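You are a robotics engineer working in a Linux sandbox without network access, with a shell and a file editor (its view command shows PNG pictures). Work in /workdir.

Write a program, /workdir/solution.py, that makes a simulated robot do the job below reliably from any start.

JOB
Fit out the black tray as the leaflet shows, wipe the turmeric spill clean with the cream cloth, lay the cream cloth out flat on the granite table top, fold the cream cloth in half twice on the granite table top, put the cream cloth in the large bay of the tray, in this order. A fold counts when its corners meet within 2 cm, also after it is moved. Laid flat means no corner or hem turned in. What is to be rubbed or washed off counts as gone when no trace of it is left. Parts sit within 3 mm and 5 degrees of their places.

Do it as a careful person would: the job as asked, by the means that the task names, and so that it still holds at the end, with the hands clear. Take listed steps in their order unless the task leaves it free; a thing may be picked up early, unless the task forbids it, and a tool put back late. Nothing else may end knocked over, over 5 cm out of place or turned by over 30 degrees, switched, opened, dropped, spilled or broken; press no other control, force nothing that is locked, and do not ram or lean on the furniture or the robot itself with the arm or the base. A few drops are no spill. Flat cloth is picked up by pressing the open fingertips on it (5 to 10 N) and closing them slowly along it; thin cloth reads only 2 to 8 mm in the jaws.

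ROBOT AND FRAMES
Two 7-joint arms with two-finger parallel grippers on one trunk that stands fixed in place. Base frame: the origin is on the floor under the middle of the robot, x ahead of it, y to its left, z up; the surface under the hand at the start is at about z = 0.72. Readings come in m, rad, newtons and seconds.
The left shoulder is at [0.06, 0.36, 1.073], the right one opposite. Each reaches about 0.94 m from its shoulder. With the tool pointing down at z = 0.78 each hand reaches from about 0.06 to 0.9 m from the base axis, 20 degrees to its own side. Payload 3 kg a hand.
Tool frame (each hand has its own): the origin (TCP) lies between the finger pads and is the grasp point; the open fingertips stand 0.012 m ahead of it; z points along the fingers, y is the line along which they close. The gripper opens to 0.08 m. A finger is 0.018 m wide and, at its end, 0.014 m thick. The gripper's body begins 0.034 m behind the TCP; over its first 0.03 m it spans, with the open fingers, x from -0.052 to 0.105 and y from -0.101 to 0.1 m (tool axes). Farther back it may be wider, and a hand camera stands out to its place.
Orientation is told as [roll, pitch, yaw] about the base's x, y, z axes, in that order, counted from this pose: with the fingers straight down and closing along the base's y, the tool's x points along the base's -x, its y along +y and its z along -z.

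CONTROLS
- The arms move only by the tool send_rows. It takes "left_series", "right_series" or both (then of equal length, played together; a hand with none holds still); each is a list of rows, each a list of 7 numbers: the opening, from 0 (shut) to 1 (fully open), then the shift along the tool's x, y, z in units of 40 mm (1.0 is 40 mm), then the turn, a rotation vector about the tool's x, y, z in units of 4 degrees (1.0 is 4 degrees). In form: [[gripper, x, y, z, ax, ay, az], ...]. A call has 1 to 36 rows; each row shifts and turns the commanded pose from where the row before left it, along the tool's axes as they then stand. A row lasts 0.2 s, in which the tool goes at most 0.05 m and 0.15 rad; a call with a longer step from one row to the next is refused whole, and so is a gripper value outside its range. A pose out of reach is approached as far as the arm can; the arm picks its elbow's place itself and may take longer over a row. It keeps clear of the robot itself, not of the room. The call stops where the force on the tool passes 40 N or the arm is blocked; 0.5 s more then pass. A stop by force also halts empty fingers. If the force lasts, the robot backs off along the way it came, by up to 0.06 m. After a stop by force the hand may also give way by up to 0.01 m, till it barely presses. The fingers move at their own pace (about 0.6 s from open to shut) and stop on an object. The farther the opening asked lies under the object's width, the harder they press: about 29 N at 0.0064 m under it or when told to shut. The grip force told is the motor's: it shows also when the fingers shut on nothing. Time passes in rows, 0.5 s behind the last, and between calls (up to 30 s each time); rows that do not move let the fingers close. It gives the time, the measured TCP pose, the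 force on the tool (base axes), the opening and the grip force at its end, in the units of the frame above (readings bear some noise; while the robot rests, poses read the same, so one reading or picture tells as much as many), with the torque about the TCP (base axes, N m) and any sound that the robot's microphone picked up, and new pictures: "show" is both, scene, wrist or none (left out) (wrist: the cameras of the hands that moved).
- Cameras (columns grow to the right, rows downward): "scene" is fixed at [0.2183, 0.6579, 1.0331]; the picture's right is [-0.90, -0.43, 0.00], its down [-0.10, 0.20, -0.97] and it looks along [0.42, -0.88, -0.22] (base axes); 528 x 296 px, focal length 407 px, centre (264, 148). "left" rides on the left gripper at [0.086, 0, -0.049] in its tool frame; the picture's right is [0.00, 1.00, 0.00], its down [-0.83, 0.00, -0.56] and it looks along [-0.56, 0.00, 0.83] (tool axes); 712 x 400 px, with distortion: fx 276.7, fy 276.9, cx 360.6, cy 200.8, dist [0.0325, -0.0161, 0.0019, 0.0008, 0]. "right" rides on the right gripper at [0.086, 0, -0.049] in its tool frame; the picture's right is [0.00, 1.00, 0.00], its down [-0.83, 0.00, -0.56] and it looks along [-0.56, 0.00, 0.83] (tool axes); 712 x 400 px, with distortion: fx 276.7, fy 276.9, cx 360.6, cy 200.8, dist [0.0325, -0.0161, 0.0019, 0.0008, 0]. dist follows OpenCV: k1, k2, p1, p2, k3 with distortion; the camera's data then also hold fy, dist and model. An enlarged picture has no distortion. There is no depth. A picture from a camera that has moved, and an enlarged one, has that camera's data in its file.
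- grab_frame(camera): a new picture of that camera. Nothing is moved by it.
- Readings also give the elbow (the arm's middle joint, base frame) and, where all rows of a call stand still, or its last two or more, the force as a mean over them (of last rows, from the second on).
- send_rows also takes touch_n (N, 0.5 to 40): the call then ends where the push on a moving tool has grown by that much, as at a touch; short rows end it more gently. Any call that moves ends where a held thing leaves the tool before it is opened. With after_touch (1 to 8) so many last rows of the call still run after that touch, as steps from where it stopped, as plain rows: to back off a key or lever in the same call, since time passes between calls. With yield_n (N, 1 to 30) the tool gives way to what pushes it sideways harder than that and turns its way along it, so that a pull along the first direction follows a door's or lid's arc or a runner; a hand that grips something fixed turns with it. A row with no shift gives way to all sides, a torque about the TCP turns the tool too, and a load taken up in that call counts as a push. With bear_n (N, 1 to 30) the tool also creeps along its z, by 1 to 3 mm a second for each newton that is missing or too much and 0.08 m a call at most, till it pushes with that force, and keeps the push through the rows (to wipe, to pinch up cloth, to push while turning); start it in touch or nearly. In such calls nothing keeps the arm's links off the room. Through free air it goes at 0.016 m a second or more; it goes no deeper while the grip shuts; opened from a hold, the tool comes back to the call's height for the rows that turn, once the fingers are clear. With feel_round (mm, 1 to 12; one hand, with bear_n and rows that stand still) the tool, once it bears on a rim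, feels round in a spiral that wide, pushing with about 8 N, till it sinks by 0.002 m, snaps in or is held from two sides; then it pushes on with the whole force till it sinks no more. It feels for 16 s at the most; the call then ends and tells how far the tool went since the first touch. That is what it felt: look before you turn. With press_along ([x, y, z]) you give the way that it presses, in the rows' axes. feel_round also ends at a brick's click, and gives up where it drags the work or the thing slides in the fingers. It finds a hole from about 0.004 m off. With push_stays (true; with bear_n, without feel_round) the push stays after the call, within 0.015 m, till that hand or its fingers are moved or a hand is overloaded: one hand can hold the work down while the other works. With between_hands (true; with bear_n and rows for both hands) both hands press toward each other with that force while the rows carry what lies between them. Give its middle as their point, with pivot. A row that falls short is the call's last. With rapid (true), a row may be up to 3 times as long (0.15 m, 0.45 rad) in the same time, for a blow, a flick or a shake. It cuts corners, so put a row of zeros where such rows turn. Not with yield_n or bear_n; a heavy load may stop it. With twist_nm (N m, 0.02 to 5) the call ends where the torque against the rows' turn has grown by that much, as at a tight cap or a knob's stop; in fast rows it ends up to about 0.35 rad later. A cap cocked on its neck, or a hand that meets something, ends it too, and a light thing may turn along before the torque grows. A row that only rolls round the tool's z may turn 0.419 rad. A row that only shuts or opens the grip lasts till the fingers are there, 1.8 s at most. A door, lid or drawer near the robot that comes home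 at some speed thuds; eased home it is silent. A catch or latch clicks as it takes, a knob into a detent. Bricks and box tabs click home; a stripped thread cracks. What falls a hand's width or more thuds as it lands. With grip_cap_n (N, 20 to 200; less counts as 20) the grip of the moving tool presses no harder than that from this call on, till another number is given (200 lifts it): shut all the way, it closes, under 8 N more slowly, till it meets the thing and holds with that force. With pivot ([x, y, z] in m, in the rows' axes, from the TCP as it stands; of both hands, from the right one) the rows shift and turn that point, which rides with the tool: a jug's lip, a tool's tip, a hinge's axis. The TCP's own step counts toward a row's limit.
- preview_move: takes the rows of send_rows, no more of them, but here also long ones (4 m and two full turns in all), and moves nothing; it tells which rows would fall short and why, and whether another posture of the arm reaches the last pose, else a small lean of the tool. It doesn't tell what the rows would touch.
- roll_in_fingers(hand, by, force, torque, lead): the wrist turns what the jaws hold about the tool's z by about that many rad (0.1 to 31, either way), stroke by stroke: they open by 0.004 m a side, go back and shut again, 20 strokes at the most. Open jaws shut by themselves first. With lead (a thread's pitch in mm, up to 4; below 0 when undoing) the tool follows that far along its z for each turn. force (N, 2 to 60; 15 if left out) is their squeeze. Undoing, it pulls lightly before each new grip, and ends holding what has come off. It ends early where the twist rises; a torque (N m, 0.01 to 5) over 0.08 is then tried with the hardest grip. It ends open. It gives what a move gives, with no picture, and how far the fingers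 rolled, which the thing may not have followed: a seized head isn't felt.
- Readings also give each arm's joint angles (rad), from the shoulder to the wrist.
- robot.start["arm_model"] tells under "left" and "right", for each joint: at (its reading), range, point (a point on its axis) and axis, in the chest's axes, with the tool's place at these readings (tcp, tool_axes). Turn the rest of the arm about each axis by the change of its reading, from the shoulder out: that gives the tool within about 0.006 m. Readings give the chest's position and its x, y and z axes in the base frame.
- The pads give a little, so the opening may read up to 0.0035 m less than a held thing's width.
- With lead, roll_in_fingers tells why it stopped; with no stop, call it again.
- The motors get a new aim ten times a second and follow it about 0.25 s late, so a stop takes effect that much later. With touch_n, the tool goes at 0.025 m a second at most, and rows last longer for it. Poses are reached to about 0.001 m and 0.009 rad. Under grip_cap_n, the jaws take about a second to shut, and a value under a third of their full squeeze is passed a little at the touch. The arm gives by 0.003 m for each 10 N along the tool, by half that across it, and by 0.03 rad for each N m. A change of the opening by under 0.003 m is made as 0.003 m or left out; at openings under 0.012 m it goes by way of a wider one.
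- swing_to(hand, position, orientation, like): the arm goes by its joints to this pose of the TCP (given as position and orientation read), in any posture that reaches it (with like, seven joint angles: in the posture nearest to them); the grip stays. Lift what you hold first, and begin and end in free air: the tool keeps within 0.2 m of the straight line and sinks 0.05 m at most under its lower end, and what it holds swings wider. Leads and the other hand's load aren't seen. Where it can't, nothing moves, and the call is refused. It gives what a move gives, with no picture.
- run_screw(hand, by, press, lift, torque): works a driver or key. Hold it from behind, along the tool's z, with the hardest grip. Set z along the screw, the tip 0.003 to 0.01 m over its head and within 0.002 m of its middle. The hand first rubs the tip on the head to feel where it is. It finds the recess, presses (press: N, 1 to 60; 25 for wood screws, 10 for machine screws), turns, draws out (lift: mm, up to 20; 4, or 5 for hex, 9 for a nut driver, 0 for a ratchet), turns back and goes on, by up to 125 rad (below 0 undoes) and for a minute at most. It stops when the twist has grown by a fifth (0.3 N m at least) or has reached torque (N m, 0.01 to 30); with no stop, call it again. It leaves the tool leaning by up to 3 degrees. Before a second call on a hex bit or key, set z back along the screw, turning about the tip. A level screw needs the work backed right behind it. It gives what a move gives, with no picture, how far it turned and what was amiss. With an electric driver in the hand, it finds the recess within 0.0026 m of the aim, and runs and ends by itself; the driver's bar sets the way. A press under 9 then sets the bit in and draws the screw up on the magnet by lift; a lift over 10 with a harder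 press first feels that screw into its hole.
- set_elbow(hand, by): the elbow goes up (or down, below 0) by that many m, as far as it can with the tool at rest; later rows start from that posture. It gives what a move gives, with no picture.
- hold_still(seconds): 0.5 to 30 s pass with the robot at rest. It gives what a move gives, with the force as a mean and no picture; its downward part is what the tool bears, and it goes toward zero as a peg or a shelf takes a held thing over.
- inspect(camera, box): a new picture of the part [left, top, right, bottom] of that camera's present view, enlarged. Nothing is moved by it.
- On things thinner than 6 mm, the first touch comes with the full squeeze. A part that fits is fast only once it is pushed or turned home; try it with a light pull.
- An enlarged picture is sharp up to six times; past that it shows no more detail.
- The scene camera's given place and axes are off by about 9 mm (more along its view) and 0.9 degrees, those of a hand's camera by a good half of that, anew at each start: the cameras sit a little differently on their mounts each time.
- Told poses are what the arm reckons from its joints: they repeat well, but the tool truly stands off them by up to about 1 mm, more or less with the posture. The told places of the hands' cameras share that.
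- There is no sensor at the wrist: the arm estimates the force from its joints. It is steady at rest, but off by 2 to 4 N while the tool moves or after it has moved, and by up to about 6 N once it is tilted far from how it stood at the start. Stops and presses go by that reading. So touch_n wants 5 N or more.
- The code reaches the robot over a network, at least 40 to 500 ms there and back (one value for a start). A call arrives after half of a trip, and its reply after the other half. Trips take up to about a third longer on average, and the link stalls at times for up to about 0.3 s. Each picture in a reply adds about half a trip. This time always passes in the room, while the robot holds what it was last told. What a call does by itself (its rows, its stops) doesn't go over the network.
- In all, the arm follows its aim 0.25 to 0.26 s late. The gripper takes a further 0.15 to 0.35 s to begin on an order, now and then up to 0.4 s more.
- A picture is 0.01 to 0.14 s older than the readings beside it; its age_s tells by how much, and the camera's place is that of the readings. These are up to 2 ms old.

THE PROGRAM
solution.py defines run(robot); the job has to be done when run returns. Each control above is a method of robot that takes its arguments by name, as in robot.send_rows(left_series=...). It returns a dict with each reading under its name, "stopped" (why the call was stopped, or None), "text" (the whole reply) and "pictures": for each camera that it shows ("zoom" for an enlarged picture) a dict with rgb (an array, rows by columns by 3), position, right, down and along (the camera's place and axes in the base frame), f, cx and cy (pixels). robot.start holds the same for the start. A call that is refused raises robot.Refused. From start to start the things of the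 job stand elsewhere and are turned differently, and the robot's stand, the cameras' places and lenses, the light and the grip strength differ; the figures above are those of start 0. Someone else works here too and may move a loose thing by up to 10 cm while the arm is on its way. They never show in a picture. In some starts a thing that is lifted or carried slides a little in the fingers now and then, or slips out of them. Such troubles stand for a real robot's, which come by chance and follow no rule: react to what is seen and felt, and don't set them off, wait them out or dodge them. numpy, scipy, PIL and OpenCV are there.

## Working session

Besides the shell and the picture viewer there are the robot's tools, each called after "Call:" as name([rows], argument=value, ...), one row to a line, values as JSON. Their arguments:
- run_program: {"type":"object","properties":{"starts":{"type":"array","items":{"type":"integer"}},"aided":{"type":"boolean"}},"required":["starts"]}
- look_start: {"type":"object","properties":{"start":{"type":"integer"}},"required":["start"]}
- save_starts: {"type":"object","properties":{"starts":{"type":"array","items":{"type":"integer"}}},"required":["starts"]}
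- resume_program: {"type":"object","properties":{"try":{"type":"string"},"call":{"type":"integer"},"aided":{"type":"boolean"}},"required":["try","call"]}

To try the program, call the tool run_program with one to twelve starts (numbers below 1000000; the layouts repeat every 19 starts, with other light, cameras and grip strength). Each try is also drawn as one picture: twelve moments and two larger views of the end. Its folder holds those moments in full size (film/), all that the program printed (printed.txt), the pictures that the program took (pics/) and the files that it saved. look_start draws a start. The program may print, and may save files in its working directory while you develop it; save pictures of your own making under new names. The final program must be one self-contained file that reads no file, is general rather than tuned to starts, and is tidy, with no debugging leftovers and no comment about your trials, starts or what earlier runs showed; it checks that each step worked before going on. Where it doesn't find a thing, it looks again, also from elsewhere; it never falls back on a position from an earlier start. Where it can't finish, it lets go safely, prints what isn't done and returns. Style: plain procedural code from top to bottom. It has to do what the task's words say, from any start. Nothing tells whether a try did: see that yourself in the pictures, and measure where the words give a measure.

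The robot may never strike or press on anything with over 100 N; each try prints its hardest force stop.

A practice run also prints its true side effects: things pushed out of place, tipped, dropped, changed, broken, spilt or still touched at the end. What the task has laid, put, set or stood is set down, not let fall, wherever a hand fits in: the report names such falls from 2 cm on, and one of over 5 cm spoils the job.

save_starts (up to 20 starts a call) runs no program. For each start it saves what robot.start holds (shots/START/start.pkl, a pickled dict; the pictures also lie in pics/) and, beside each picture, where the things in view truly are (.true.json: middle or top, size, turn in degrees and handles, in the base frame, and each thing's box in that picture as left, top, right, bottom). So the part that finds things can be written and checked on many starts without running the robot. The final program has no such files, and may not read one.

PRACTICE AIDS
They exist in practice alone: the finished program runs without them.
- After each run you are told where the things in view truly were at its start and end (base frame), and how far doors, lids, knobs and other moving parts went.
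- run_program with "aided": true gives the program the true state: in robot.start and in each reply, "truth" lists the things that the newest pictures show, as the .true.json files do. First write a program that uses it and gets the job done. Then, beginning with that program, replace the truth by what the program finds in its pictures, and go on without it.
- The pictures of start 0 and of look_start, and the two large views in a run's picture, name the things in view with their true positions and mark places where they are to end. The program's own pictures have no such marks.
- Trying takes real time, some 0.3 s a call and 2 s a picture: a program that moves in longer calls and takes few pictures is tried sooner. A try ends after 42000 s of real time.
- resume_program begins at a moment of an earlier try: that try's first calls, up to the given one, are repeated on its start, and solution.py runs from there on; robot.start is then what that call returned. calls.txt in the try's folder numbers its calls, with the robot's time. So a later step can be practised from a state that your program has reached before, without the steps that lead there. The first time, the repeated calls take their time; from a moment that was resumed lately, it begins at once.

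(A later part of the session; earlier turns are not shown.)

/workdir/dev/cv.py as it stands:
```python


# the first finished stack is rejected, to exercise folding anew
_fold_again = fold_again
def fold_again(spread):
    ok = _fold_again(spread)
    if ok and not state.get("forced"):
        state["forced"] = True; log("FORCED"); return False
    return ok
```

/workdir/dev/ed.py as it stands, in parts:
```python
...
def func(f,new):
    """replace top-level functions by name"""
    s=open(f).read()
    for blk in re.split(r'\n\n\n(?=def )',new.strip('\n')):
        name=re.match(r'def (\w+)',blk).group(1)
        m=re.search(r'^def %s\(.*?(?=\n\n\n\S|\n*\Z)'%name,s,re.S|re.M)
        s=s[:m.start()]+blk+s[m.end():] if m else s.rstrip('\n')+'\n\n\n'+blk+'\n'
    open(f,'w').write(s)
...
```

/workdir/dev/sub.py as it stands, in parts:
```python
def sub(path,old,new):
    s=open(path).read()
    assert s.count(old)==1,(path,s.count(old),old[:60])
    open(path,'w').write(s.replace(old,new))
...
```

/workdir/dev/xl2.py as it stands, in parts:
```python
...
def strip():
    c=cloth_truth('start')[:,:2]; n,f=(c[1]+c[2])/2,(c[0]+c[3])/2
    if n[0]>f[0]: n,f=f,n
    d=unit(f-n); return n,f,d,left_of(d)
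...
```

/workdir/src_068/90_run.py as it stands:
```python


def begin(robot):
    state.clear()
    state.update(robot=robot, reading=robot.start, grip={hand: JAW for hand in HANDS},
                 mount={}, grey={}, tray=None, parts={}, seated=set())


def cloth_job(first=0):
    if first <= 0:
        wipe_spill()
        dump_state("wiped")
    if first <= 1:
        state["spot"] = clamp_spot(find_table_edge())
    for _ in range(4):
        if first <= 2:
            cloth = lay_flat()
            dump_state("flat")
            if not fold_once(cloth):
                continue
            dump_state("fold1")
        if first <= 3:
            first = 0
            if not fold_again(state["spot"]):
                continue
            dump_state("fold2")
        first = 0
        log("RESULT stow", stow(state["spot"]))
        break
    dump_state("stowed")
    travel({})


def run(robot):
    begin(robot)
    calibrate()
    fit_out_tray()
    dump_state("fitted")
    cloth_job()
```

```bash
cd /workdir; cat src/40_see.py src/50_cloth.py
```

```text
# ---------------------------------------------------------------- seeing cloth, spill and edge

SHEET = np.array([0.354, 0.279])        # the cloth, laid out
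CLOTH_TOP = TABLE + 0.003
MAP = make_grid((0.58, 0.05), (0.39, 0.81), 0.0015)
CORNER_SIGNS = np.array([[1, 1], [-1, 1], [-1, -1], [1, -1]])


def warmth(rgb):
    """Cream, red and turmeric are warm; the granite, its shadows and its glare are not."""
    return rgb[..., 0] - rgb[..., 2]


def is_warm(rgb):
    return warmth(rgb) > 0.07 + 0.04 * rgb[..., 2]


def cloth_cells(view):
    """Which cells of the map a view shows as cloth, which as its red band, and which at all."""
    bare = {**view, "rgb": np.where(leaflet_shade(view, 0.004)[..., None], np.float32(1), view["rgb"])}
    rgb, seen = top_view(bare, MAP, CLOTH_TOP)
    red = coloured(rgb, "red") & seen
    rgb = blur(rgb, 0.8)
    warm = seen & is_warm(rgb)
    sure = morph(red | warm & (rgb[..., 2] > 1.35) & (warmth(rgb) > 0.19), cv2.MORPH_OPEN, 1)
    return warm & morph(sure, cv2.MORPH_DILATE, 5), red, seen


def largest_sheet(cells):
    """The largest patch of cloth, with its black stripes filled in."""
    patches = blobs(morph(morph(cells, cv2.MORPH_CLOSE, 10), cv2.MORPH_OPEN, 1), 2000)
    return ndimage.binary_fill_holes(patches[0]) if patches else None


def middle_of(cells):
    points = to_world(MAP, np.argwhere(cells))
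    return (points.min(0) + points.max(0)) / 2


def note_cloth(views):
    mask = largest_sheet(np.any([cloth_cells(view)[0] for view in views], axis=0))
    state["cloth"] = None if mask is None else middle_of(mask)


def look_down_on(spot, height=0.32):
    """A picture from above a spot on the table, by the hand on that side."""
    hand = "left" if spot[1] > 0.0 else "right"
    position, axes = at(spot, TABLE + height), tool(0, 0.3)
    position[0] = np.clip(position[0], 0.4, state["leaflet"][0][0] - 0.06)
    while not reachable(hand, position, axes) and position[0] > 0.4:
        position[:2] += 0.01 * unit(shoulder(hand)[:2] - position[:2])
    unwind()
    state["grip"][hand] = JAW
    travel({hand: (position, axes)})
    return look(hand)


def scan_cloth():
    """The cloth's outline, from as many views above it as it takes to see all of it."""
    places = [(0.55, 0.25), (0.55, -0.15), (0.5, 0.55), (0.7, 0.3), (0.55, -0.45)]
    spot, mask = state["cloth"], None
    found, red, seen = np.zeros((3, *MAP["shape"]), bool)
    for _ in range(5):
        news = cloth_cells(look_down_on(places.pop(0) if spot is None else spot))
        found, red, seen = [old | new & ~seen for old, new in zip((found, red, seen), news)]
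        mask, spot = largest_sheet(found), None
        if mask is None:
            continue
        cuts = blobs(morph(mask, cv2.MORPH_DILATE, 3) & ~seen, 4)
        if not cuts:
            break
        spot = middle_of(cuts[0])
    if mask is None:
        raise RuntimeError("the cloth was not found")
    state["cloth"] = middle_of(mask)
    return describe_cloth(mask, red)


def describe_cloth(mask, red):
    contour = max(cv2.findContours(mask.astype(np.uint8), cv2.RETR_EXTERNAL,
                                   cv2.CHAIN_APPROX_NONE)[0], key=len)
    inside, outside = (cv2.distanceTransform(cells.astype(np.uint8), cv2.DIST_L2, 5)
                       for cells in (mask, ~mask))
    return {"outline": to_world(MAP, contour[:, 0, ::-1]), "depth": (inside - outside) * MAP["step"],
            "centre": to_world(MAP, np.argwhere(mask).mean(0)),
            "red": to_world(MAP, np.argwhere(red & mask))}


def depth_in(cloth, points):
    """How far points lie inside the cloth's outline."""
    cells = to_cells(MAP, np.reshape(points, (-1, 2)))
    return ndimage.map_coordinates(cloth["depth"], cells.T, order=1, mode="nearest")


def cloth_in_place(cloth, hand):
    """Whether a hand that hovers over the cloth still sees it where it was."""
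    view = look(hand)
    found, _, seen = cloth_cells(view)
    distance = np.linalg.norm(grid_points(MAP) - view["position"][:2], axis=2)
    slant = distance / (view["position"][2] - TABLE)
    gone = ~morph(found | ~seen, cv2.MORPH_DILATE, 8) & (cloth["depth"] > 0.002 + 0.004 * slant)
    come = found & (cloth["depth"] < -0.01 - 0.025 * slant) & (cloth["depth"] > -0.11)
    log("unmoved", [int(np.sum(c & (slant < 2.2))) for c in (gone, come)])
    return np.sum((gone | come) & (slant < 2.2)) * MAP["step"] ** 2 < 0.0005


def outermost(points, way, band=0.002):
    """The middle of those points that reach farthest in a direction."""
    reach = points @ unit(way)
    return points[reach > reach.max() - band].mean(0) + 0.002 * unit(way)


def corners_of(cloth, yaw):
    """The outline's four corners, anticlockwise from the one ahead and to the left of a yaw."""
    return np.array([outermost(cloth["outline"], way) for way in CORNER_SIGNS @ spin(yaw)[:2, :2].T])


def spot_corner(hand, corner, way):
    """Where a hand's camera now shows a corner that lay about there and points that way."""
    points = to_world(MAP, np.argwhere(cloth_cells(look(hand))[0]))
    points = points[np.linalg.norm(points - corner, axis=1) < 0.045]
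    return outermost(points, way) if len(points) > 50 else corner


def spot_hem(hand, corner):
    """The y at which a hand's camera shows the right-hand hem that runs ahead from a corner."""
    grid = make_grid(corner + (0.025, 0), (0.012, 0.04), 0.0005)
    warm = warmth(top_view(look(hand), grid, CLOTH_TOP)[0]).mean(0)
    return to_world(grid, (0, np.sum(warm < (2 * warm[0] + warm[-1]) / 3)))[1]


def fit_sheet(cloth):
    """The yaw of the open sheet that best explains an outline, and where its corners would be."""
    best, most = None, -np.inf
    for yaw in np.radians(np.arange(0, 180, 1.5)):
        axes = spin(yaw)[:2, :2]
        outline, red = cloth["outline"][::2] @ axes, cloth["red"][::66] @ axes
        for signs in CORNER_SIGNS:
            centre = signs * (np.percentile(outline * signs, 97, axis=0) - SHEET / 2)
            outside = (abs(outline - centre) - SHEET / 2).max(1)
            score = (np.exp(-(outside / 0.012) ** 2).sum() - 3 * np.sum(outside > 0.025)
                     + np.sum(abs(red[:, 1] - centre[1]) < 0.035))
            if score > most:
                best, most = (yaw, (centre + CORNER_SIGNS * SHEET / 2) @ axes.T), score
    return best


def shortfall(cloth, corner):
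    """How far the outline stays back from where a corner should be, and the way out to it."""
    ways = circle(1.0, count=120)[:, :2]
    gaps = ways @ corner - (cloth["outline"] @ ways.T).max(0)
    return gaps.max(), ways[gaps.argmax()]


def bluntness(cloth, corner):
    """How far a corner falls short of the point where the hems beside it would meet."""
    first = np.linalg.norm(cloth["outline"] - corner, axis=1).argmin()
    outline = np.roll(cloth["outline"], -first, axis=0)
    normals, levels = [], []
    for half in np.array_split(outline, 2):
        hem = half[abs(np.linalg.norm(half - corner, axis=1) - 0.06) < 0.03]
        normals.append(np.linalg.svd(hem - hem.mean(0))[2][1])
        levels.append(normals[-1] @ hem.mean(0))
    return -depth_in(cloth, np.linalg.lstsq(np.array(normals), levels, rcond=None)[0])[0]


def folded_yaw(cloth):
    """The direction from a folded cloth's open side to the red band on its first crease."""
    angle = np.radians(cv2.minAreaRect(cloth["outline"].astype(np.float32))[2])
    to_red = cloth["red"].sum(0) - len(cloth["red"]) * cloth["centre"]
    return max(angle + np.arange(4) * np.pi / 2, key=lambda yaw: direction(yaw) @ to_red)


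def corner_spread(corners, index):
    """Look closely at one corner of a folded cloth: how far does the top layer's corner lie
    inside the outermost ones? Only the top layer shows its dark hem along both sides."""
    corner, step = corners[index], 0.0005
    ways = np.array([unit(corners[i] - corner) for i in (index - 1, index + 1)])
    points = corner + (np.moveaxis(np.indices((180, 180)), 0, -1) * step - 0.02) @ ways
    view = look_down_on(corner + (0.075, 0), 0.1)
    rgb = blur(sample(view, np.insert(points, 2, TABLE + 0.007, axis=2))[0], 0.8)
    cloth = morph(morph(is_warm(rgb), cv2.MORPH_OPEN, 2), cv2.MORPH_CLOSE, 6)
    cloth = ndimage.binary_fill_holes(cloth)
    if not cloth[:60, :60].any():
        return np.inf
    light = np.log(rgb.mean(2) + 0.05)
    level = np.median(light[cloth])
    light = ndimage.grey_closing(np.where(cloth, light.clip(level - 0.6), level), 11)
    across, along = np.indices((141, 141)) - 70
    kernels = []
    for slope in np.linspace(-0.3, 0.3, 7):
        depth = np.where((along > 12) & (along < 64), across - slope * along, -1)
        hem, inner = (depth > 2) & (depth < 10), (depth > 13) & (depth < 22)
        kernels.append(inner / inner.sum() - hem / hem.sum())
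    score = np.minimum(*[np.max([cv2.filter2D(light, -1, kernel) for kernel in side], axis=0)
                         for side in (kernels, np.swapaxes(kernels, 1, 2))])[:110, :110]
    peaks = (score == ndimage.maximum_filter(score, 11)) & (score > 0.7 * score.max())
    top = max(np.argwhere(peaks), key=sum, default=np.array(score.shape))
    near = np.argwhere(cloth[:top[0] + 30, :top[1] + 30])
    spread = np.linalg.norm(top - near.min(0, initial=180)) * step
    log("spread", index, top - near.min(0, initial=180), round(1000 * spread, 1), round(score[tuple(top - 1)], 2), round(score.max(), 2))
    return spread


def find_stain(view, spot, half, faintest):
    """The points of bare table round a spot that are tinted with turmeric."""
    cloth = morph(morph(cloth_cells(view)[0], cv2.MORPH_CLOSE, 10), cv2.MORPH_DILATE, 10)
    points = np.dstack([grid_points(MAP), np.full(MAP["shape"], TABLE)])
    tray = placed(state["tray"], standing_box(TRAY_SIZE * [1, 1, 2], 0.012))
    clear = view["clear"] & ~leaflet_shade(view, 0.015) & ~silhouette(view, tray)
    rgb, seen = sample({**view, "clear": clear}, points)
    bare = morph(seen, cv2.MORPH_ERODE, 3) & ~cloth & (abs(points[..., :2] - spot) < half).all(2)
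    tint = blur(warmth(rgb) / np.maximum(rgb.mean(2), 1), 1.5)
    stained = bare & (tint > np.median(tint[bare]) + faintest)
    log("stain", stained.sum(), bare.sum(), np.percentile(tint[bare], [0, 1, 50, 99, 99.9, 100]))
    return points[morph(stained, cv2.MORPH_OPEN, 1)][:, :2]


def find_table_edge():
    """The y of the table's left edge: only the top looks the same from two places."""
    grid = make_grid((0.47, 0.65), (0.08, 0.3), 0.001)
    edge, speckles = 0.6, []
    for x, back in ((0.45, 0.12), (0.51, 0.05), (0.47, 0.05), (0.51, 0.02), (0.46, 0.03)):
        travel({"left": (np.array([x, edge - back, TABLE + 0.17]), tool(0, 0.3))})
        rgb, seen = top_view(look("left"), grid)
        ripple = np.gradient(blur(np.log(rgb.mean(2) + 0.01), 1), axis=0)
        speckles.append(ripple.clip(-0.02, 0.02) * seen)
        if len(speckles) > 1:
            a, b = speckles[-2:]
            likeness = (a * b).sum(0) / np.sqrt((a * a).sum(0) * (b * b).sum(0) + 1e-12)
            best = np.percentile(likeness, 90)
            before, edge = edge, to_world(grid, (0, np.cumsum(likeness - 0.4 * best).argmax() + 1))[1]
            log("edge", edge, best)
            if len(speckles) > 2 and abs(edge - before) < 0.01 and best > 0.25:
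                return edge
    raise RuntimeError("the table's edge was not found")


# ---------------------------------------------------------------- handling the cloth

STROKE = TABLE + TIP + 0.005            # TCP height at which the fingertips catch a flap


def room():
    """The x of the leaflet's front and the y of the tray's left side."""
    front = placed(state["leaflet"], [(0, side * LEAFLET_HALF, 0) for side in (1, -1)])
    return front[:, 0].min(), placed(state["tray"], standing_box(TRAY_SIZE))[:, 1].max()


def has_room(point):
    """Whether the hands can work all round a point on the table."""
    front, tray_side = room()
    return 0.42 < point[0] < front - 0.2 and tray_side + 0.2 < point[1] < 0.4


def press_margin(hand, points):
    """How well a hand can press on all of some points; below zero it cannot."""
    spans = np.linalg.norm(np.array(points) - shoulder(hand)[:2], axis=1)
    return min(0.785 - spans.max(), 0.3 * (spans.min() - 0.33))


def best_hand(points):
    return max(HANDS, key=lambda hand: press_margin(hand, points))


def come_down(cloth, spots, height=TABLE + TIP + 0.006):
    """Lower hands to their spots (xy, axes, opening), unless the cloth has been moved."""
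    for hand, (_, _, width) in spots.items():
        state["grip"][hand] = width
    if not travel({hand: (at(xy, HOVER), axes) for hand, (xy, axes, _) in spots.items()}):
        return False
    return cloth_in_place(cloth, next(iter(spots))) and follow(
        {hand: [(at(xy, height), axes)] for hand, (xy, axes, _) in spots.items()}, 0.08, settle=1)


def within_reach(hand, point):
    home = shoulder(hand)[:2]
    return home + (point - home) * min(1, 0.775 / np.linalg.norm(point - home))


def slide_cloth(cloth, route, width=0.06, force=8):
    """Press two fingertips on the cloth and take it along a route of (xy, turn so far)."""
    hand = best_hand([xy for xy, _ in route])
    bearing = heading((route[0][0] + route[-1][0]) / 2 - shoulder(hand)[:2])
    axes = tool(bearing - SIDE[hand] * np.pi / 4 - route[-1][1] / 2)
    if not come_down(cloth, {hand: (route[0][0], axes, width)}):
        return False
    play({hand: [pose(hand)] * 5}, bear_n=force)
    height = pose(hand)[0][2]
    arrived = follow({hand: [(at(xy, height), spin(turn) @ axes) for xy, turn in route[1:]]},
                     speed=0.12, bear_n=force)
    state["cloth"] = pose(hand)[0][:2] + spin(route[-1][1])[:2, :2] @ (state["cloth"] - route[0][0])
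    return arrived


def shift_cloth(cloth, mark, goal, turn):
    """Slide the cloth so that a mark on it comes to a goal, or as near as one hand can."""
    start = cloth["centre"]
    if depth_in(cloth, start)[0] < 0.045:
        start = to_world(MAP, np.unravel_index(cloth["depth"].argmax(), MAP["shape"]))
    start = np.maximum(start, (0, room()[1] + 0.06))
    end = goal + spin(turn)[:2, :2] @ (start - mark)
    if press_margin(best_hand([start, end]), [start, end]) < 0:
        end = np.array([0.55, 0.05])
    home = shoulder(best_hand([start, end]))[:2]
    halfway = (start + end) / 2 - home
    halfway *= max(1, min(0.46 / np.linalg.norm(halfway), 1 + 0.4 * np.linalg.norm(end - start)))
    width = np.clip(2 * depth_in(cloth, start)[0] - 0.05, 0.0, 0.06)
    slide_cloth(cloth, [(start, 0), (home + halfway, turn / 2), (end, turn)], width)


def stroke_open(cloth, way, depth):
    """Sweep the fingertips outward under a turned-in corner."""
    fold = outermost(cloth["outline"], way, 0.012)
    start, end = fold - (depth + 0.005) * way, fold + 0.8 * depth * way
    hand = best_hand([start, end])
    yaw = easy_yaw(hand, fold, heading(way))
    if come_down(cloth, {hand: (start, tool(yaw), 0.004)}, STROKE):
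        move(hand, at(end, STROKE), speed=0.12)
        state["cloth"] = state["cloth"] + 0.5 * depth * way


def bar(stations, speed=0.2, **options):
    """Move both hands as the ends of a bar, through stations (middle, z, way, span, lean)."""
    return follow({hand: [(at(middle + SIDE[hand] * span / 2 * left_of(direction(way)), z),
                           tipped(tool(way - SIDE[hand] * np.pi / 2), direction(way), lean))
                          for middle, z, way, span, lean in stations] for hand in HANDS},
                  speed, **options)


def bar_now():
    left, right = (pose(hand)[0][:2] for hand in HANDS)
    return (left + right) / 2, heading(left - right) - np.pi / 2, np.linalg.norm(left - right)


def swing_cloth(cloth, goal, turn):
    """Slide and turn the open cloth with both hands, which leaves no ripples in it."""
    span, way = 0.22, -turn / 2
    spots = {hand: (cloth["centre"] + SIDE[hand] * span / 2 * left_of(direction(way)),
                    tool(way - SIDE[hand] * np.pi / 2), 0.04) for hand in HANDS}
    if (depth_in(cloth, [xy for xy, _, _ in spots.values()]).min() < 0.035
            or min(press_margin(hand, [spots[hand][0]]) for hand in HANDS) < 0):
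        shift_cloth(cloth, cloth["centre"], goal, turn)
    elif come_down(cloth, spots):
        play({hand: [pose(hand)] * 5 for hand in HANDS}, bear_n=8)
        bar([(cloth["centre"] + share * (goal - cloth["centre"]), pose("left")[0][2],
              way + share * turn, span, 0) for share in np.arange(1, 7) / 6], speed=0.12, bear_n=8)
        state["cloth"] = goal


def pinch_up(cloth, spots, height=TABLE + TIP + 0.006):
    """Pinch up the cloth with some hands at their spots (xy, axes, opening); all or none."""
    if not come_down(cloth, spots, height):
        return False
    width = max(map(opening, spots))
    play({hand: [pose(hand)] * 6 for hand in spots}, bear_n=8, grip_cap_n=200)
    for _ in range(3):
        if set_jaws(spots, 0.0, rows=int(max(map(opening, spots)) / 0.006) + 2, bear_n=8):
            break
    log("WIDTH", *map(opening, spots))
    if all(map(holds_cloth, spots)):
        follow({hand: [(pose(hand)[0] + 0.015 * UP, pose(hand)[1])] for hand in spots}, speed=0.06)
    log("WIDTH", *map(opening, spots))
    if all(map(holds_cloth, spots)):
        return True
    set_jaws(spots, width, rows=1)
    return False


def pinch_corners(cloth, left, right, inset, ahead, width):
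    """Pinch up the cloth beside two corners, so far ahead of them."""
    across = unit(left - right)
    return pinch_up(cloth, {hand: (corner - SIDE[hand] * inset * across - ahead * left_of(across),
                                   tool(heading(-SIDE[hand] * across)), width)
                            for hand, corner in zip(HANDS, (left, right))})


def lay_down():
    """Set down whatever the hands still hold of the cloth, drawing it out as it sinks."""
    holding = [hand for hand in HANDS if holds_cloth(hand)]
    if holding:
        x, _, z = pose(holding[0])[0]
        step = np.array([np.clip(room()[0] - 0.16 - x, 0, z - STROKE), 0, STROKE + 0.02 - z])
        follow({hand: [(pose(hand)[0] + step, pose(hand)[1])] for hand in holding}, speed=0.15)
        state["cloth"] = pose(holding[0])[0][:2] - step[:2] / 2
    set_jaws(HANDS, 0.05, rows=1)


def hang_and_drape():
    """Let the cloth hang open from both hands, then draw it out on the table, held hem first."""
    middle, way, span = bar_now()
    top = np.array([min(0.75, room()[0] - 0.08), middle[1]])
    stations = [(middle + 0.08 * direction(way), TABLE + 0.16, way, span, 0)]
    for back, height, lean in ((0.04, 0.36, 0), (0, 0.36, 0), (0.04, 0.325, 0), (0.12, 0.27, 0),
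                               (0.31, 0.06, 0.5), (0.345, 0.04, 0.5), (0.345, 0.1, 0.25)):
        stations.append((top - (back, 0), TABLE + height, 0, span + 0.002, lean))
    if bar(stations[:3], settle=4) and bar(stations[3:-1], settle=1):
        set_jaws(HANDS, 0.05, rows=1)
        bar(stations[-1:], speed=0.12)
        state["cloth"] = top - (0.2, 0)
    else:
        lay_down()


# ---------------------------------------------------------------- wiping

def plan_wipe(cloth, low, high):
    """Where to press on the cloth and how to turn it, so that it stays clear of everything
    while that point goes over a box on the table."""
    front, tray_side = room()
    points = to_world(MAP, 7 * np.argwhere(cloth["depth"][::7, ::7] > 0.55 * cloth["depth"].max()))
    options = []
    for turn in np.linspace(-1.6, 1.6, 17):
        reach = (cloth["outline"][::6] - points[:, None]) @ spin(turn)[:2, :2].T
        excess = np.c_[high[0] + reach[..., 0].max(1) - front + 0.02,
                       (0.29, tray_side + 0.02) - low - reach.min(1)]
        costs = (5 * excess.clip(0).sum(1) + np.linalg.norm(points - cloth["centre"], axis=1)
                 + 0.01 * abs(turn))
        options.append((costs.min(), points[costs.argmin()], turn))
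    log("wipe plan", min(options, key=lambda option: option[0]), cloth["centre"], low, high)
    return min(options, key=lambda option: option[0])[1:]


def scrub(low, high):
    """Rub the cloth to and fro over a box on the table, then slide it off to the left."""
    xs = np.linspace(low[0], high[0], int((high[0] - low[0]) / 0.02) + 2)
    lanes = [np.array([x, y]) for x in xs for y in (high[1], low[1], high[1])]
    hand = "left" if press_margin("left", lanes) > 0 else best_hand(lanes)
    aside = within_reach(hand, np.array([0.56, high[1] + 0.17]))
    for _ in range(5):
        cloth = scan_cloth()
        press, turn = plan_wipe(cloth, low, high)
        if press_margin(hand, [press]) < 0:
            shift_cloth(cloth, press, (lanes[0] + aside) / 2, turn)
        elif slide_cloth(cloth, [(press, 0)] + [(xy, turn) for xy in lanes + [aside]], 0.03, 15):
            return
    raise RuntimeError("the cloth could not be rubbed over the spill")


def wipe_spill():
    for spot in ((0.58, room()[1] + 0.22), (0.6, 0.25), (0.6, -0.25), (0.42, 0.0)):
        stain = find_stain(look_down_on(spot), spot, (0.2, 0.3), 0.12)
        if len(stain) > 100:
            break
    else:
        raise RuntimeError("the spill was not found")
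    stain = stain[np.linalg.norm(stain - np.median(stain, axis=0), axis=1) < 0.12]
    spot, half = (stain.min(0) + stain.max(0)) / 2, np.ptp(stain, axis=0) / 2 + 0.04
    for _ in range(4):
        scrub(stain.min(0) - 0.015, stain.max(0) + 0.015)
        stain = find_stain(look_down_on(spot, 0.18), spot, half, 0.07)
        if not len(stain):
            return
    raise RuntimeError("traces of the spill are left")


# ---------------------------------------------------------------- laying the cloth flat

# Ways to pinch beside a hem's corners, taken in turn: how far in, how far ahead, what opening.
PINCHES = ((0.016, 0.028, 0.045), (0.02, 0.017, 0.04), (0.02, 0.043, 0.075), (0.035, 0.028, 0.045))


def work_place():
    """Where the open cloth can be turned right round."""
    front, tray_side = room()
    return np.array([min(0.585, front - 0.26), max(0.1, tray_side + 0.3)])


def lies_flat(cloth, yaw):
    """Whether the cloth shows sides of full length and four sharp corners."""
    corners = corners_of(cloth, yaw)
    sides = np.linalg.norm(corners - np.roll(corners, -1, axis=0), axis=1)
    log("flat", np.round(1000 * (sides - np.tile(SHEET, 2))), (sides > 0.15).all() and np.round([1000 * bluntness(cloth, c) for c in corners]), corners.round(3).tolist())
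    return ((sides > np.tile(SHEET, 2) - 0.018).all()
            and max(bluntness(cloth, corner) for corner in corners) < 0.0115)


def open_by_hem(cloth, yaw, ideal, steps):
    """Take one step toward hanging the cloth by its best hem, given the steps taken since it
    last hung; tells which step it was."""
    front, tray_side = room()
    corners = corners_of(cloth, yaw)
    lacks = [shortfall(cloth, corner) for corner in ideal]
    turns = [wrap(np.pi / 2 - heading(ideal[i - 1] - ideal[i])) for i in range(4)]
    right = min(range(4), key=lambda i: max(lacks[i - 1][0], lacks[i][0], 0.02)
                + 0.04 * (i % 2) + 0.002 * abs(turns[i]))
    hem, turn = (ideal[right - 1] + ideal[right]) / 2, turns[right]
    goal = np.array([min(0.47, front - 0.375), max(0.04, tray_side + 0.24)])
    depth, way = max(lacks[right - 1], lacks[right], key=lambda lack: lack[0])
    wide_open = max(lack for lack, _ in lacks) < 0.1
    may_stroke = steps.count("stroke") < 2 and has_room(outermost(cloth["outline"], way, 0.012))
    pinch = PINCHES[steps.count("miss") % len(PINCHES)]
    if depth > 0.035 and may_stroke:
        stroke_open(cloth, way, min(depth + 0.01, 0.1))
        return "stroke"
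    if abs(turn) > (0.35 if wide_open else 1.7):
        swing_cloth(cloth, work_place(), np.clip(turn, -1.75, 1.75))
    elif np.abs((hem - goal) * (1, 0.5)).max() > 0.025 or abs(turn) > 0.35:
        if wide_open:
            swing_cloth(cloth, goal + spin(turn)[:2, :2] @ (cloth["centre"] - hem), turn)
        else:
            shift_cloth(cloth, hem, goal, turn)
    elif pinch_corners(cloth, *spread_apart(corners[right - 1], corners[right]), *pinch):
        hang_and_drape()
        return "drape"
    else:
        return "miss"
    return "slide"


def spread_apart(left, right):
    """Two points, moved apart if need be so that there is room for both hands."""
    more = max(0, 0.16 - np.linalg.norm(left - right)) / 2 * unit(left - right)
    return left + more, right - more


def lay_flat():
    """Open the cloth out, its length across the robot's front; gives its outline."""
    steps = []
    for _ in range(36):
        cloth = scan_cloth()
        yaw, ideal = fit_sheet(cloth)
        turn = wrap(np.pi / 2 - yaw + 0.3, np.pi) - 0.3
        log("sheet", cloth["centre"], yaw, [round(shortfall(cloth, c)[0], 3) for c in ideal], *steps)
        if not lies_flat(cloth, yaw):
            step = open_by_hem(cloth, yaw, ideal, steps)
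            steps = [] if step == "drape" else steps + [step]
        elif np.abs((cloth["centre"] - work_place()) * (1, 0.6)).max() > 0.025 or abs(turn) > 0.18:
            swing_cloth(cloth, work_place(), turn)
        else:
            return cloth
    raise RuntimeError("the cloth would not lie flat")
```

```bash
cd /workdir; cat src/60_fold.py src/90_run.py
```

```text
# ---------------------------------------------------------------- folding

OUTWARD = np.array([0.0, 1.0])          # over the table's left edge, the only one with room
CLAMP_ROLL = 1.1
STRIP = np.array([0.138, 0.36])         # the cloth folded once, across and along the red band
STACK = np.array([0.141, 0.18])         # and folded twice
STACK_HOLD = -0.022                     # it is held this far from its middle, toward its corners


def is_folded(cloth, size, slack, open_corners, spread):
    """Whether a folded cloth's sides are as long as they should be, and its corners meet."""
    corners = corners_of(cloth, folded_yaw(cloth))
    sides = np.linalg.norm(corners - np.roll(corners, -1, axis=0), axis=1)
    log("size", np.round(1000 * (sides - np.tile(size, 2))))
    return ((abs(sides - np.tile(size, 2)) < np.tile(slack, 2)).all()
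            and all(corner_spread(corners, index) < spread for index in open_corners))


def fold_once(cloth):
    """Carry the far corners over onto the near ones and stroke them down."""
    far_left, left, right, far_right = corners_of(cloth, 0)
    if not pinch_corners(cloth, far_left, far_right, 0.02, -0.017, 0.04):
        return False
    span = SHEET[0] - 0.044
    rising = ((0.1, 0.053, 0), (0.3, 0.09, -0.05), (0.62, 0.097, -0.12))
    falling = ((0.52, 0.071, -0.24), (1, 0.032, -0.3))
    for arc in (rising, falling):
        if arc is falling:
            left, right = spot_corner("left", left, (-1, 1)), spot_corner("right", right, (-1, -1))
            log("near", left, right)
        start, start_way, _ = bar_now()
        hem, way = (left + right) / 2, heading(left - right) - np.pi / 2
        end = hem + spin(way)[:2, :2] @ (0.036, -0.002)
        if not bar([(start + share * (end - start), TABLE + height,
                     start_way + share * (way - start_way), span, lean)
                    for share, height, lean in arc], speed=0.12, settle=1):
            lay_down()
            return False
    set_jaws(HANDS, JAW, rows=1)
    bar([(end - 0.01 * direction(way), HOVER, way, span, -0.15)], speed=0.1)
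    peek("rel1")
    state["grip"].update(left=0.0, right=0.0)
    stroke = ([(0.08, HOVER)] + [(0.08, STROKE)] * 3
              + [(-0.012, STROKE), (-0.02, STROKE + 0.01), (-0.02, HOVER)])
    bar([(hem + inside * direction(way), z, way, SHEET[0] - 0.03, 0) for inside, z in stroke], speed=0.08)
    state["cloth"] = hem + STRIP[0] / 2 * direction(way)
    peek("s"); dump_state("fold1")
    return True


def edge_pose(xy, height, roll):
    """The left hand with its fingertips over a point and its wrist tipped to the left."""
    return tips_at(at(xy, TABLE + height), tipped(tool(), OUTWARD, roll))


def clamp_pose(spot, width):
    """The left hand at the table's edge; as its jaws shut, the lower finger rises beside the edge."""
    position, axes = edge_pose(spot, 0.003, CLAMP_ROLL)
    sunk = np.sin(CLAMP_ROLL) - 0.34
    return position - width * (axes[:, 1] / 2 + sunk * UP), axes, width


def clamp_spot():
    """Where along the table's edge the left hand can come in from outside."""
    y = find_table_edge() + 0.005
    for x in np.arange(0.52, 0.39, -0.01):
        if reachable("left", *clamp_pose((x, y + 0.075), JAW)[:2]):
            break
    return np.array([x, y])


def reach_edge(cloth, spot, width, **other_hand):
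    """Bring the open jaws round the cloth where it sticks out over the table's edge."""
    position, axes, state["grip"]["left"] = clamp_pose(spot, width)
    outside = position + at(0.055 * OUTWARD, 0)
    return (travel({"left": (at(outside, TABLE + 0.1), axes), **other_hand})
            and cloth_in_place(cloth, "left") and move("left", outside, axes)
            and move("left", position, axes, speed=0.08, settle=1))


def clamp(spot, width):
    """Shut the jaws flat on all layers of the cloth."""
    play({"left": [clamp_pose(spot, width * max(0, 1 - row / 7)) for row in range(1, 11)]})
    log("WIDTH", opening("left"))
    return holds_cloth("left")


def leave_edge(spot, width):
    """Take the empty hand back out from under the cloth and up."""
    if pose("left")[0][2] < HOVER:
        position, axes, state["grip"]["left"] = clamp_pose(spot + 0.055 * OUTWARD, width)
        follow({"left": [(position, axes), (at(position, TABLE + 0.1), axes)]}, speed=0.08)


def withdraw(width):
    """Open the jaws a little and draw them off the cloth backward."""
    set_jaws(["left"], width, rows=2)
    position, axes = pose("left")
    move("left", position - 0.04 * axes[:, 2], speed=0.08)


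def fold_again(spread):
    """Slide one end of the strip over the table's edge, take it there and lay it on the other."""
    spot, inset, length = state["spot"], 0.063, None
    for _ in range(8):
        cloth = scan_cloth()
        if length is None and not is_folded(cloth, STRIP, (0.012, 0.017), (1, 2), spread):
            return False
        _, outer, inner, _ = corners_of(cloth, folded_yaw(cloth))
        length = length or np.linalg.norm(outer - inner)
        goal = spot + (-inset, 0.017 - length)
        turn = wrap(np.pi / 2 - heading(outer - inner))
        log("strip", inner - goal, turn, length)
        if np.abs(inner - goal).max() > 0.005 or abs(turn) > 0.035:
            shift_cloth(cloth, inner, goal, turn)
            continue
        start = np.array([outer[0] + inset, spot[1]])
        lookout = at(inner + (0.02, -0.15), TABLE + 0.2), tool(0, 0.4)
        if reach_edge(cloth, start, 0.06, right=lookout):
            # The right camera watches how far the closing jaws draw the strip in.
            drawn = -spot_hem("right", inner)
            if clamp(start, 0.06):
                drawn += spot_hem("right", inner)
                break
        leave_edge(start, 0.06)
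    else:
        return False
    log("drawn", drawn)
    park("right")
    end = inner + (inset - 0.002, 0.023 + 2 * drawn)
    arc = [edge_pose(start + share * (end - start), height, roll)
           for share, height, roll in ((0.01, 0.022, 0.9), (0.06, 0.045, 0.5), (0.16, 0.062, 0),
                                       (0.32, 0.07, -0.45), (0.55, 0.07, -0.7), (0.85, 0.055, -0.7),
                                       (1, 0.031, -0.6))]
    follow({"left": arc}, speed=0.1)
    peek("arc")
    withdraw(0.025)
    state["cloth"] = inner + STACK / 2
    cloth = scan_cloth(); peek("fold2")
    return is_folded(cloth, STACK, (0.02, 0.02), (2,), spread)


def fold_cloth():
    """Lay the cloth out flat and fold it twice; a fold that went askew is shaken out again."""
    if "spot" not in state:
        state["spot"] = clamp_spot()
    dump_state("edge")
    for spread in (0.017, 0.017, 0.018, 0.019, 0.02, 0.021):
        cloth = lay_flat()
        dump_state("flat")
        if fold_once(cloth) and fold_again(spread):
            return
    raise RuntimeError("the corners of the folded cloth would not meet")


# ---------------------------------------------------------------- stowing

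def slide_tray(goal):
    """Take the tray by its left rim and slide it past the leaflet to a frame; gives a view of it."""
    handle, corners = np.array([0.0, 0.103, 0.024]), standing_box(TRAY_SIZE)
    for _ in range(4):
        unwind()
        tray = state["tray"]
        lane = min(tray[0][0], goal[0][0])
        frames = [tray, *[(at((lane, end[0][1]), TABLE), end[1]) for end in (tray, goal)], goal]
        route = [(placed(frame, handle), frame[1] @ tool()) for frame in frames]
        view = look_from("right", placed(tray, (-0.07, 0.07, 0.11)), tray[1] @ tool(0, 0.4))
        if tray_in_place(view):
            state["grip"]["right"] = 0.02
            move("right", route[0][0] + 0.025 * UP, route[0][1], speed=0.12, settle=1)
            if move("right", route[0][0], speed=0.03, touch_n=10):
                set_jaws(["right"], 0.0, rows=2, grip_cap_n=25)
            log("WIDTH", opening("right"))
            if 0.001 < opening("right") < 0.008:
                follow({"right": route[1:]}, speed=0.09, settle=1)
                position, yaw = pose("right")[0], tool_yaw(pose("right")[1])
                state["tray"] = frame_on_table(position - spin(yaw) @ handle, yaw)
            let_go("right", 0.02)
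        state["grip"]["right"] = JAW
        view = locate_tray(close=False)
        log("tray off", placed(state["tray"], PINS[0]) - placed(goal, PINS[0]))
        if abs(placed(state["tray"], corners) - placed(goal, corners)).max() < 0.02:
            return view
    raise RuntimeError("the tray could not be slid to its place")


def take_stack():
    """Slide the folded cloth till its open side sticks out over the table's edge; take it there."""
    spot, width = state["spot"], None
    for _ in range(10):
        cloth = scan_cloth()
        centre, turn = cloth["centre"], wrap(-np.pi / 2 - folded_yaw(cloth))
        x, y = ((cloth["outline"] - centre) @ spin(-turn)[:2, :2]).T
        sides = y[abs(x - STACK_HOLD) < 0.012]
        width = width or np.ptp(sides)
        goal = spot + (-STACK_HOLD, 0.024 - width - sides.min())
        log("stack", centre - goal, turn, width)
        if abs(turn) > 0.3:
            clear = np.minimum(centre, spot - (0, 0.15))
            slide_cloth(cloth, [(centre, 0), (clear, turn / 2), (spot - (0, 0.13), turn)])
        elif np.abs((centre - goal) * (0.3, 1)).max() > 0.004 or abs(turn) > 0.08:
            slide_cloth(cloth, [(centre, 0), (goal, turn)])
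        else:
            start = np.array([centre[0] + STACK_HOLD, spot[1]])
            dump_state("overhang")
            if reach_edge(cloth, start, JAW) and clamp(start, JAW):
                return start
            leave_edge(start, JAW)
    raise RuntimeError("the folded cloth could not be taken up")


def lay_in_bay(start):
    """Turn the held cloth over toward the tray, draw it in over the rim and set it down."""
    tray, lane = state["tray"], LARGE_BAY[0] + STACK_HOLD + 0.006
    rising = ((0.003, 0.025, 0.9), (0.017, 0.05, 0.5), (0.045, 0.075, 0), (0.09, 0.1, -0.3))
    falling = ((0.17, 0.1, -0.5), (0.09, 0.085, -0.7), (0.01, 0.058, -0.7), (-0.031, 0.035, -0.6))
    path = ([edge_pose(start - (0, y), height, roll) for y, height, roll in rising]
            + [edge_pose(placed(tray, (lane, y, 0)), height, roll) for y, height, roll in falling])
    peek("held")
    follow({"left": path}, speed=0.1)
    log("WIDTH", opening("left")); peek("in")
    state["cloth"] = pose("left")[0][:2] + 0.04 * OUTWARD
    withdraw(0.028)


def bay_gap(points):
    """How far points on the table lie outside the large bay."""
    points = within(state["tray"], np.insert(points, 2, TABLE, axis=1)) - LARGE_BAY
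    return (abs(points[:, :2]) - BAY_SIZE / 2).max(1)


def is_stowed(cloth):
    log("bay", bay_gap(cloth["outline"]).max())
    return (bay_gap(cloth["outline"]).max() < 0.008
            and is_folded(cloth, STACK, (0.024, 0.034), (1,), 0.02))


def draw_off_tray():
    """Pinch up a cloth that came to lie badly, and draw it to the left till it is off the tray."""
    for _ in range(5):
        cloth = scan_cloth()
        if bay_gap(cloth["outline"]).min() > 0.04:
            return
        points = to_world(MAP, np.argwhere(cloth["depth"] > 0.4 * cloth["depth"].max()))
        spot = points[np.argmax(20 * np.minimum(abs(bay_gap(points)), 0.042) - points[:, 1])]
        if pinch_up(cloth, {"left": (spot, tool(), 0.04)}, TABLE + TIP + 0.016):
            end = np.array([0.52, min(spot[1] + 0.42, state["spot"][1] - 0.12)])
            way = [at(spot, TABLE + 0.13), at(end - (0, 0.1), TABLE + 0.13), at(end, STROKE + 0.01)]
            follow({"left": [(position, tool()) for position in way]}, speed=0.12)
            state["cloth"] = pose("left")[0][:2] - 0.06 * OUTWARD
            set_jaws(["left"], 0.05, rows=1)


def stow():
    """Only the left hand can take the folded cloth, and it does not reach the tray: so the tray
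    is drawn near for that and then put back."""
    for last in (False, False, True):
        state["grip"]["right"] = JAW
        locate_tray(close=False)
        home = state["tray"]
        near = min(0.6, room()[0] - 0.19), min(0.0, state["cloth"][1] - 0.27)
        slide_tray(frame_on_table(near, 0.0))
        try:
            lay_in_bay(take_stack())
            stays = last or is_stowed(scan_cloth())
            if not stays:
                draw_off_tray()
        finally:
            locate_tray(close=False)
            view = slide_tray(home)
        if stays:
            break
        fold_cloth()
    state["parts"] = {name: seat_of(name) for name in PARTS}
    for name in ("tub", "scourer"):
        if not part_is_seated(name, view, 0.006):
            state["seated"].remove(name)
            fit_part(name)
    state["cloth"] = placed(state["tray"], LARGE_BAY)[:2]
    if not is_stowed(scan_cloth()):
        raise RuntimeError("the cloth did not come to lie folded in the bay")


# ---------------------------------------------------------------- the job

def run(robot):
    state.clear()
    state.update(robot=robot, reading=robot.start, grip={hand: JAW for hand in HANDS},
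                 mount={}, grey={}, tray=None, parts={}, seated=set(), fallen={})
    to_do = {"look round": calibrate, "fit out the tray": fit_out_tray, "wipe the spill": wipe_spill,
             "lay out and fold the cloth": fold_cloth, "put the cloth in the bay": stow}
    try:
        for name, step in list(to_do.items()):
            step()
            del to_do[name]
            dump_state(dict(fit_out_tray="fitted", wipe_spill="wiped", fold_cloth="fold2", stow="stowed").get(step.__name__, "begun"))
        print("The job is done.")
    except (RuntimeError, ValueError, robot.Refused) as trouble:
        log(_tb.format_exc())
        print(f"Stopped, because {trouble}. Not done: {'; '.join(to_do)}.")
        for hand in HANDS:
            if state["grip"][hand] == 0 and opening(hand) > 0.001:
                set_down(hand)
    park(*HANDS)
```

```bash
cd /workdir; : > dev/cv.py
cat > dev/tidy.py <<'EOF'
"""tidy.py [out]: concatenate src and strip development statements."""
import ast, glob, re, sys
text = "".join(open(f).read() for f in sorted(glob.glob("/workdir/src/*.py")))
lines = text.split("\n")
kill = []
for node in ast.walk(ast.parse(text)):
    if (isinstance(node, ast.Expr) and isinstance(node.value, ast.Call) and isinstance(node.value.func, ast.Name)
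            and node.value.func.id in ("log", "peek", "dump_state")):
        kill.append((node.lineno, node.col_offset, node.end_lineno, node.end_col_offset))
for a, c, b, d in sorted(kill, reverse=True):
    rest = lines[a - 1][:c] + lines[b - 1][d:]
    rest = re.sub(r"^(\s*);\s*", r"\1", rest)
    rest = re.sub(r"[;\s]+$", "", rest)
    lines[a - 1:b] = [rest] if rest.strip() else []
out = "\n".join(lines)
ast.parse(out)
open(sys.argv[1] if len(sys.argv) > 1 else "/workdir/solution.py", "w").write(out)
print(len(lines), "lines; longest", max(map(len, lines)))
EOF
cat dev/sub.py; cat dev/undef.py | head -40; cat dev/resume.py; cat dev/k.py; cat dev/f1s.py
```

```text
def sub(path,old,new):
    s=open(path).read()
    assert s.count(old)==1,(path,s.count(old),old[:60])
    open(path,'w').write(s.replace(old,new))
def redef(path,name,new):
    "replace a top-level function"
    import re
    s=open(path).read()
    m=re.search(r'^def %s\(.*?(?=^\S(?<!\)))'%name,s+'\nX',re.S|re.M)
    a=m.start(); m2=re.compile(r'\n\n\n(?=\S)|\n*\Z').search(s,a); 
    end=m2.start()
    new=new.strip('\n')
    s=s[:a]+new+s[end:] if new else s[:a]+s[m2.end():]
    open(path,'w').write(s.rstrip('\n')+'\n')
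import ast,builtins,symtable,sys
src=open('solution.py').read(); t=symtable.symtable(src,'s','exec'); G={s.get_name() for s in t.get_symbols() if s.is_assigned() or s.is_imported() or s.is_namespace()}; used=set()
def w(t):
    for s in t.get_symbols():
        if (s.is_global() or t.get_type()=='module') and s.is_referenced():
            used.add(s.get_name())
            if s.get_name() not in G and not hasattr(builtins,s.get_name()): print('undefined',t.get_name(),s.get_name())
    for c in t.get_children(): w(c)
w(t); print('unused',G-used)
# resume.py STATE.pkl 'code' : development build that starts from a dumped state
import sys,pickle,base64,subprocess
b=base64.b64encode(open(sys.argv[1],'rb').read()).decode()
open('/tmp/res.py','w').write('''

def run(robot):
    import base64,pickle
    begin(robot); state.update(pickle.loads(base64.b64decode("%s")))
    if 'time' not in robot.start: state['reading']=robot.hold_still(seconds=0.5)
    for h in HANDS: state['grip'][h]=0.0 if state['reading'][h+'_finger_force']>5 else opening(h)
'''%b+''.join('    '+l+'\n' for l in sys.argv[2].split('\n')))
subprocess.run(['dev/build.sh','dev/cv.py','/tmp/res.py'])
# k.py RUNGLOB : corner offsets (from c2, the bottom one) at each stage
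import sys,re,glob,itertools,numpy as np
def cs(l): return np.array(eval(l[l.index('[['):l.index(']]')+2]))*1000
def gap(c): return round(max(np.linalg.norm(a-b) for a,b in itertools.combinations(c,2)))
def f(v): return ','.join('%d'%round(x) for x in v)
def rel(c): return ' '.join(f(c[i]-c[2]) for i in (3,0,1))+' =%d'%gap(c)
for d in sorted(glob.glob('runs/'+sys.argv[1]+'*')):
    o=[d.split('start')[1]]; n=0; w=''
    for l in open(d+'/log.txt'):
        if l.startswith('VAR'): o.append(l[4:].strip())
        if l.startswith('sheet'): n+=1
        if l.startswith('WIDTH'): w=l.split()[-1]
        if l.startswith('TRUTH flat'): o.append('flat(%d)'%n)
        if l.startswith('TRUTH fold1'):
            c=cs(l); o.append('f1 '+f(c[0]-c[1])+' '+f(c[3]-c[2]))
        if l.startswith('drawn'): o.append('dr %.0f'%(1000*float(l.split()[1])))
        for t in ('fold2','held','in','rel ','stowed','patted'):
            if l.startswith('TRUTH '+t): o.append(t+(' w%.1f '%(1000*float(w)) if t in('held','in') else ' ')+rel(cs(l)))
        if l.startswith(('Runtime','System','Value','Key','Type','Index','Name')): o.append(l.strip()[:60])
    print(' | '.join(o))
import sys,re,glob,numpy as np
def cs(l): return np.array(eval(l[l.index('[['):l.index(']]')+2]))*1000
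def f(v): return ('%4d'*len(v))%tuple(np.round(v))
print('name  L:bot-near(rel,s)  top-near(rel,s)              R: same')
for g in sys.argv[1:]:
  for d in sorted(glob.glob('runs/'+g+'*')):
    for l in open(d+'/log.txt'):
        if l.startswith('near'): n=np.array([float(x) for x in re.findall(r'-?\d+\.\d*',l)]).reshape(2,2)*1000
        if l.startswith('TRUTH rel1'): a=cs(l)
        if l.startswith('TRUTH s '):
            b=cs(l); o=[]
            for k in (0,1):
                ids=[i for i in range(4) if (b[i,1]>n[:,1].mean())==(k==0)]
                if len(ids)!=2: o.append('?'); continue
                bot,top=sorted(ids,key=lambda i:b[i,2]); N=np.r_[n[k],721]
                o.append(f((a[bot]-N)[:2])+' >'+f((b[bot]-N)[:2])+' |'+f(a[top]-N)+' >'+f(b[top]-N))
            print(d[-3:],'  ||  '.join(o))
```

```bash
cd /workdir; ls runs | sed 's/_start.*//' | uniq -c | tail -15; python3 dev/f1s.py 088 089 090 092 093 094
```

```text
      1 079
      1 080
      1 081
     12 082
     12 083
      1 085
      9 086
      2 087
      9 088
      6 089
      6 090
     12 091
      1 092
     12 093
     12 094
name  L:bot-near(rel,s)  top-near(rel,s)              R: same
468   -4   0 >  -4   0 |  -4   0   9 >  -5   0   9  ||    -2  -7 >  -3  -6 |   6  -4  18 >  -1  -4  12
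469   -1   2 >  -1   2 |   7   0   5 >   5   0   2  ||    -8  -3 >  -9  -3 |  16   0  22 >   3   0  14
470   -4   5 > -34   1 | -22   3  10 > -57  -6  10  ||    -2   5 >   2   4 |   4  18  16 >   1  16  12
471   -2   2 > -86 -20 |  82 -12   6 >  -8  -8   3  ||    -2  -1 >   3  -8 |  -2  10  19 >  -9   1  12
471   -1   0 > -22  -4 |  13  -4  22 > -19  -9  14  ||    -1  -2 >   2  -3 |  16  -5  20 >   6  -6  11
472   -3   2 >  -3   2 |  -7   0   6 >  -7   0   6  ||    -2   1 >  -6   3 |  11  -2  20 >  -4  -1  13
473    1   0 >  -4   0 |   5  -2   8 >  -3  -3   5  ||    -8  -4 >  -8  -4 |  17   0  20 >   7   1  14
474   -3   1 > -14  -5 |   3   3  13 > -10  -1   9  ||    -3  -4 >  -4  -3 |   2  -3  17 >  -5  -2  13
475   -2   3 >  -2   3 | -12  -1  11 > -13  -1  10  ||    -2   0 >  -4   1 |  13   3  21 >   0   3  14
476   -4  -1 >  -4  -1 |  -1  -1  14 >  -4  -1  10  ||    -3  -5 >  -3  -5 |   8   0  19 >  -1  -1  14
477   -2   9 >  -2   9 | -10   9  13 > -13   9   6  ||    -3   0 >  -8   0 |   7   4  20 >  -7   4  14
478   -2   2 >  -2   2 |  -6   0  13 >  -8   0   8  ||    -4  -1 >  -5  -1 |  11  -1  20 >   0   0  14
479   -2   3 >   4   6 |  -4   4   2 >   1   7   2  ||    -5  -5 > -37   4 |  13   0  18 > -28   7  13
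480   -3   3 >  -3   3 |  -3   1  13 >  -5   1  11  ||    -4  -2 >  -6   0 |   9   0  20 >  -4   0  14
481   -2   0 >   0   2 |   2   0  12 >   0   2   7  ||    -3  -4 > -20   2 |   9   0  20 > -18   4  13
482   -1   0 >   6   3 |   9  -1   6 >  14   1   2  ||    -6  -5 > -44   3 |  14   1  19 > -34   8  13
483   -2   3 > -14   0 |  -2   0  14 > -22  -6   8  ||    -2  -1 >  -2  -1 |  10   2  21 >  -1   1  14
484   -1  -1 >   3   1 |   7   1   3 >  10   2   2  ||    -8  -5 > -27   1 |  16   0  19 > -15   5  13
485    0   2 >  -5   5 |   9   2   3 >   3   5   3  ||    -9  -3 > -48   5 |  16   0  20 > -34   7  15
486   -3   1 >  -3   1 |   1   4  12 >   0   5   9  ||     0  -5 >  -2  -4 |   8  -5  20 >  -4  -4  14
487   -4   2 >  -4   2 |   1   4  13 >   0   4  10  ||    -4 -11 >  -6 -10 |   8  -7  20 >  -4  -7  14
488   -3   0 >  -4   0 |  -4  -2   9 >  -5  -2   7  ||    -4  -5 >  -6  -5 |   5  -4  16 >  -2  -3  11
489   -2  -1 >  -7  -2 |  11  -1   7 >  -3  -4   3  ||    -6  -5 >  -6  -5 |  18   1  21 >   4   1  14
490   -1   0 >  -9   0 |   5   0  19 > -13  -1   9  ||    -2  -6 >  -9  -3 |  11  -4  20 >  -6  -2  14
490   -5   5 > -79  -5 |  18 -30  14 > -52 -38  13  ||     6  -4 > -40 -11 |  12  -9  22 > -46  -8  15
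491    1   7 >   2   8 |  -9   0  14 > -11   1  11  ||    -3  -1 > -14   3 |  13  -3  19 >  -7   1  13
```

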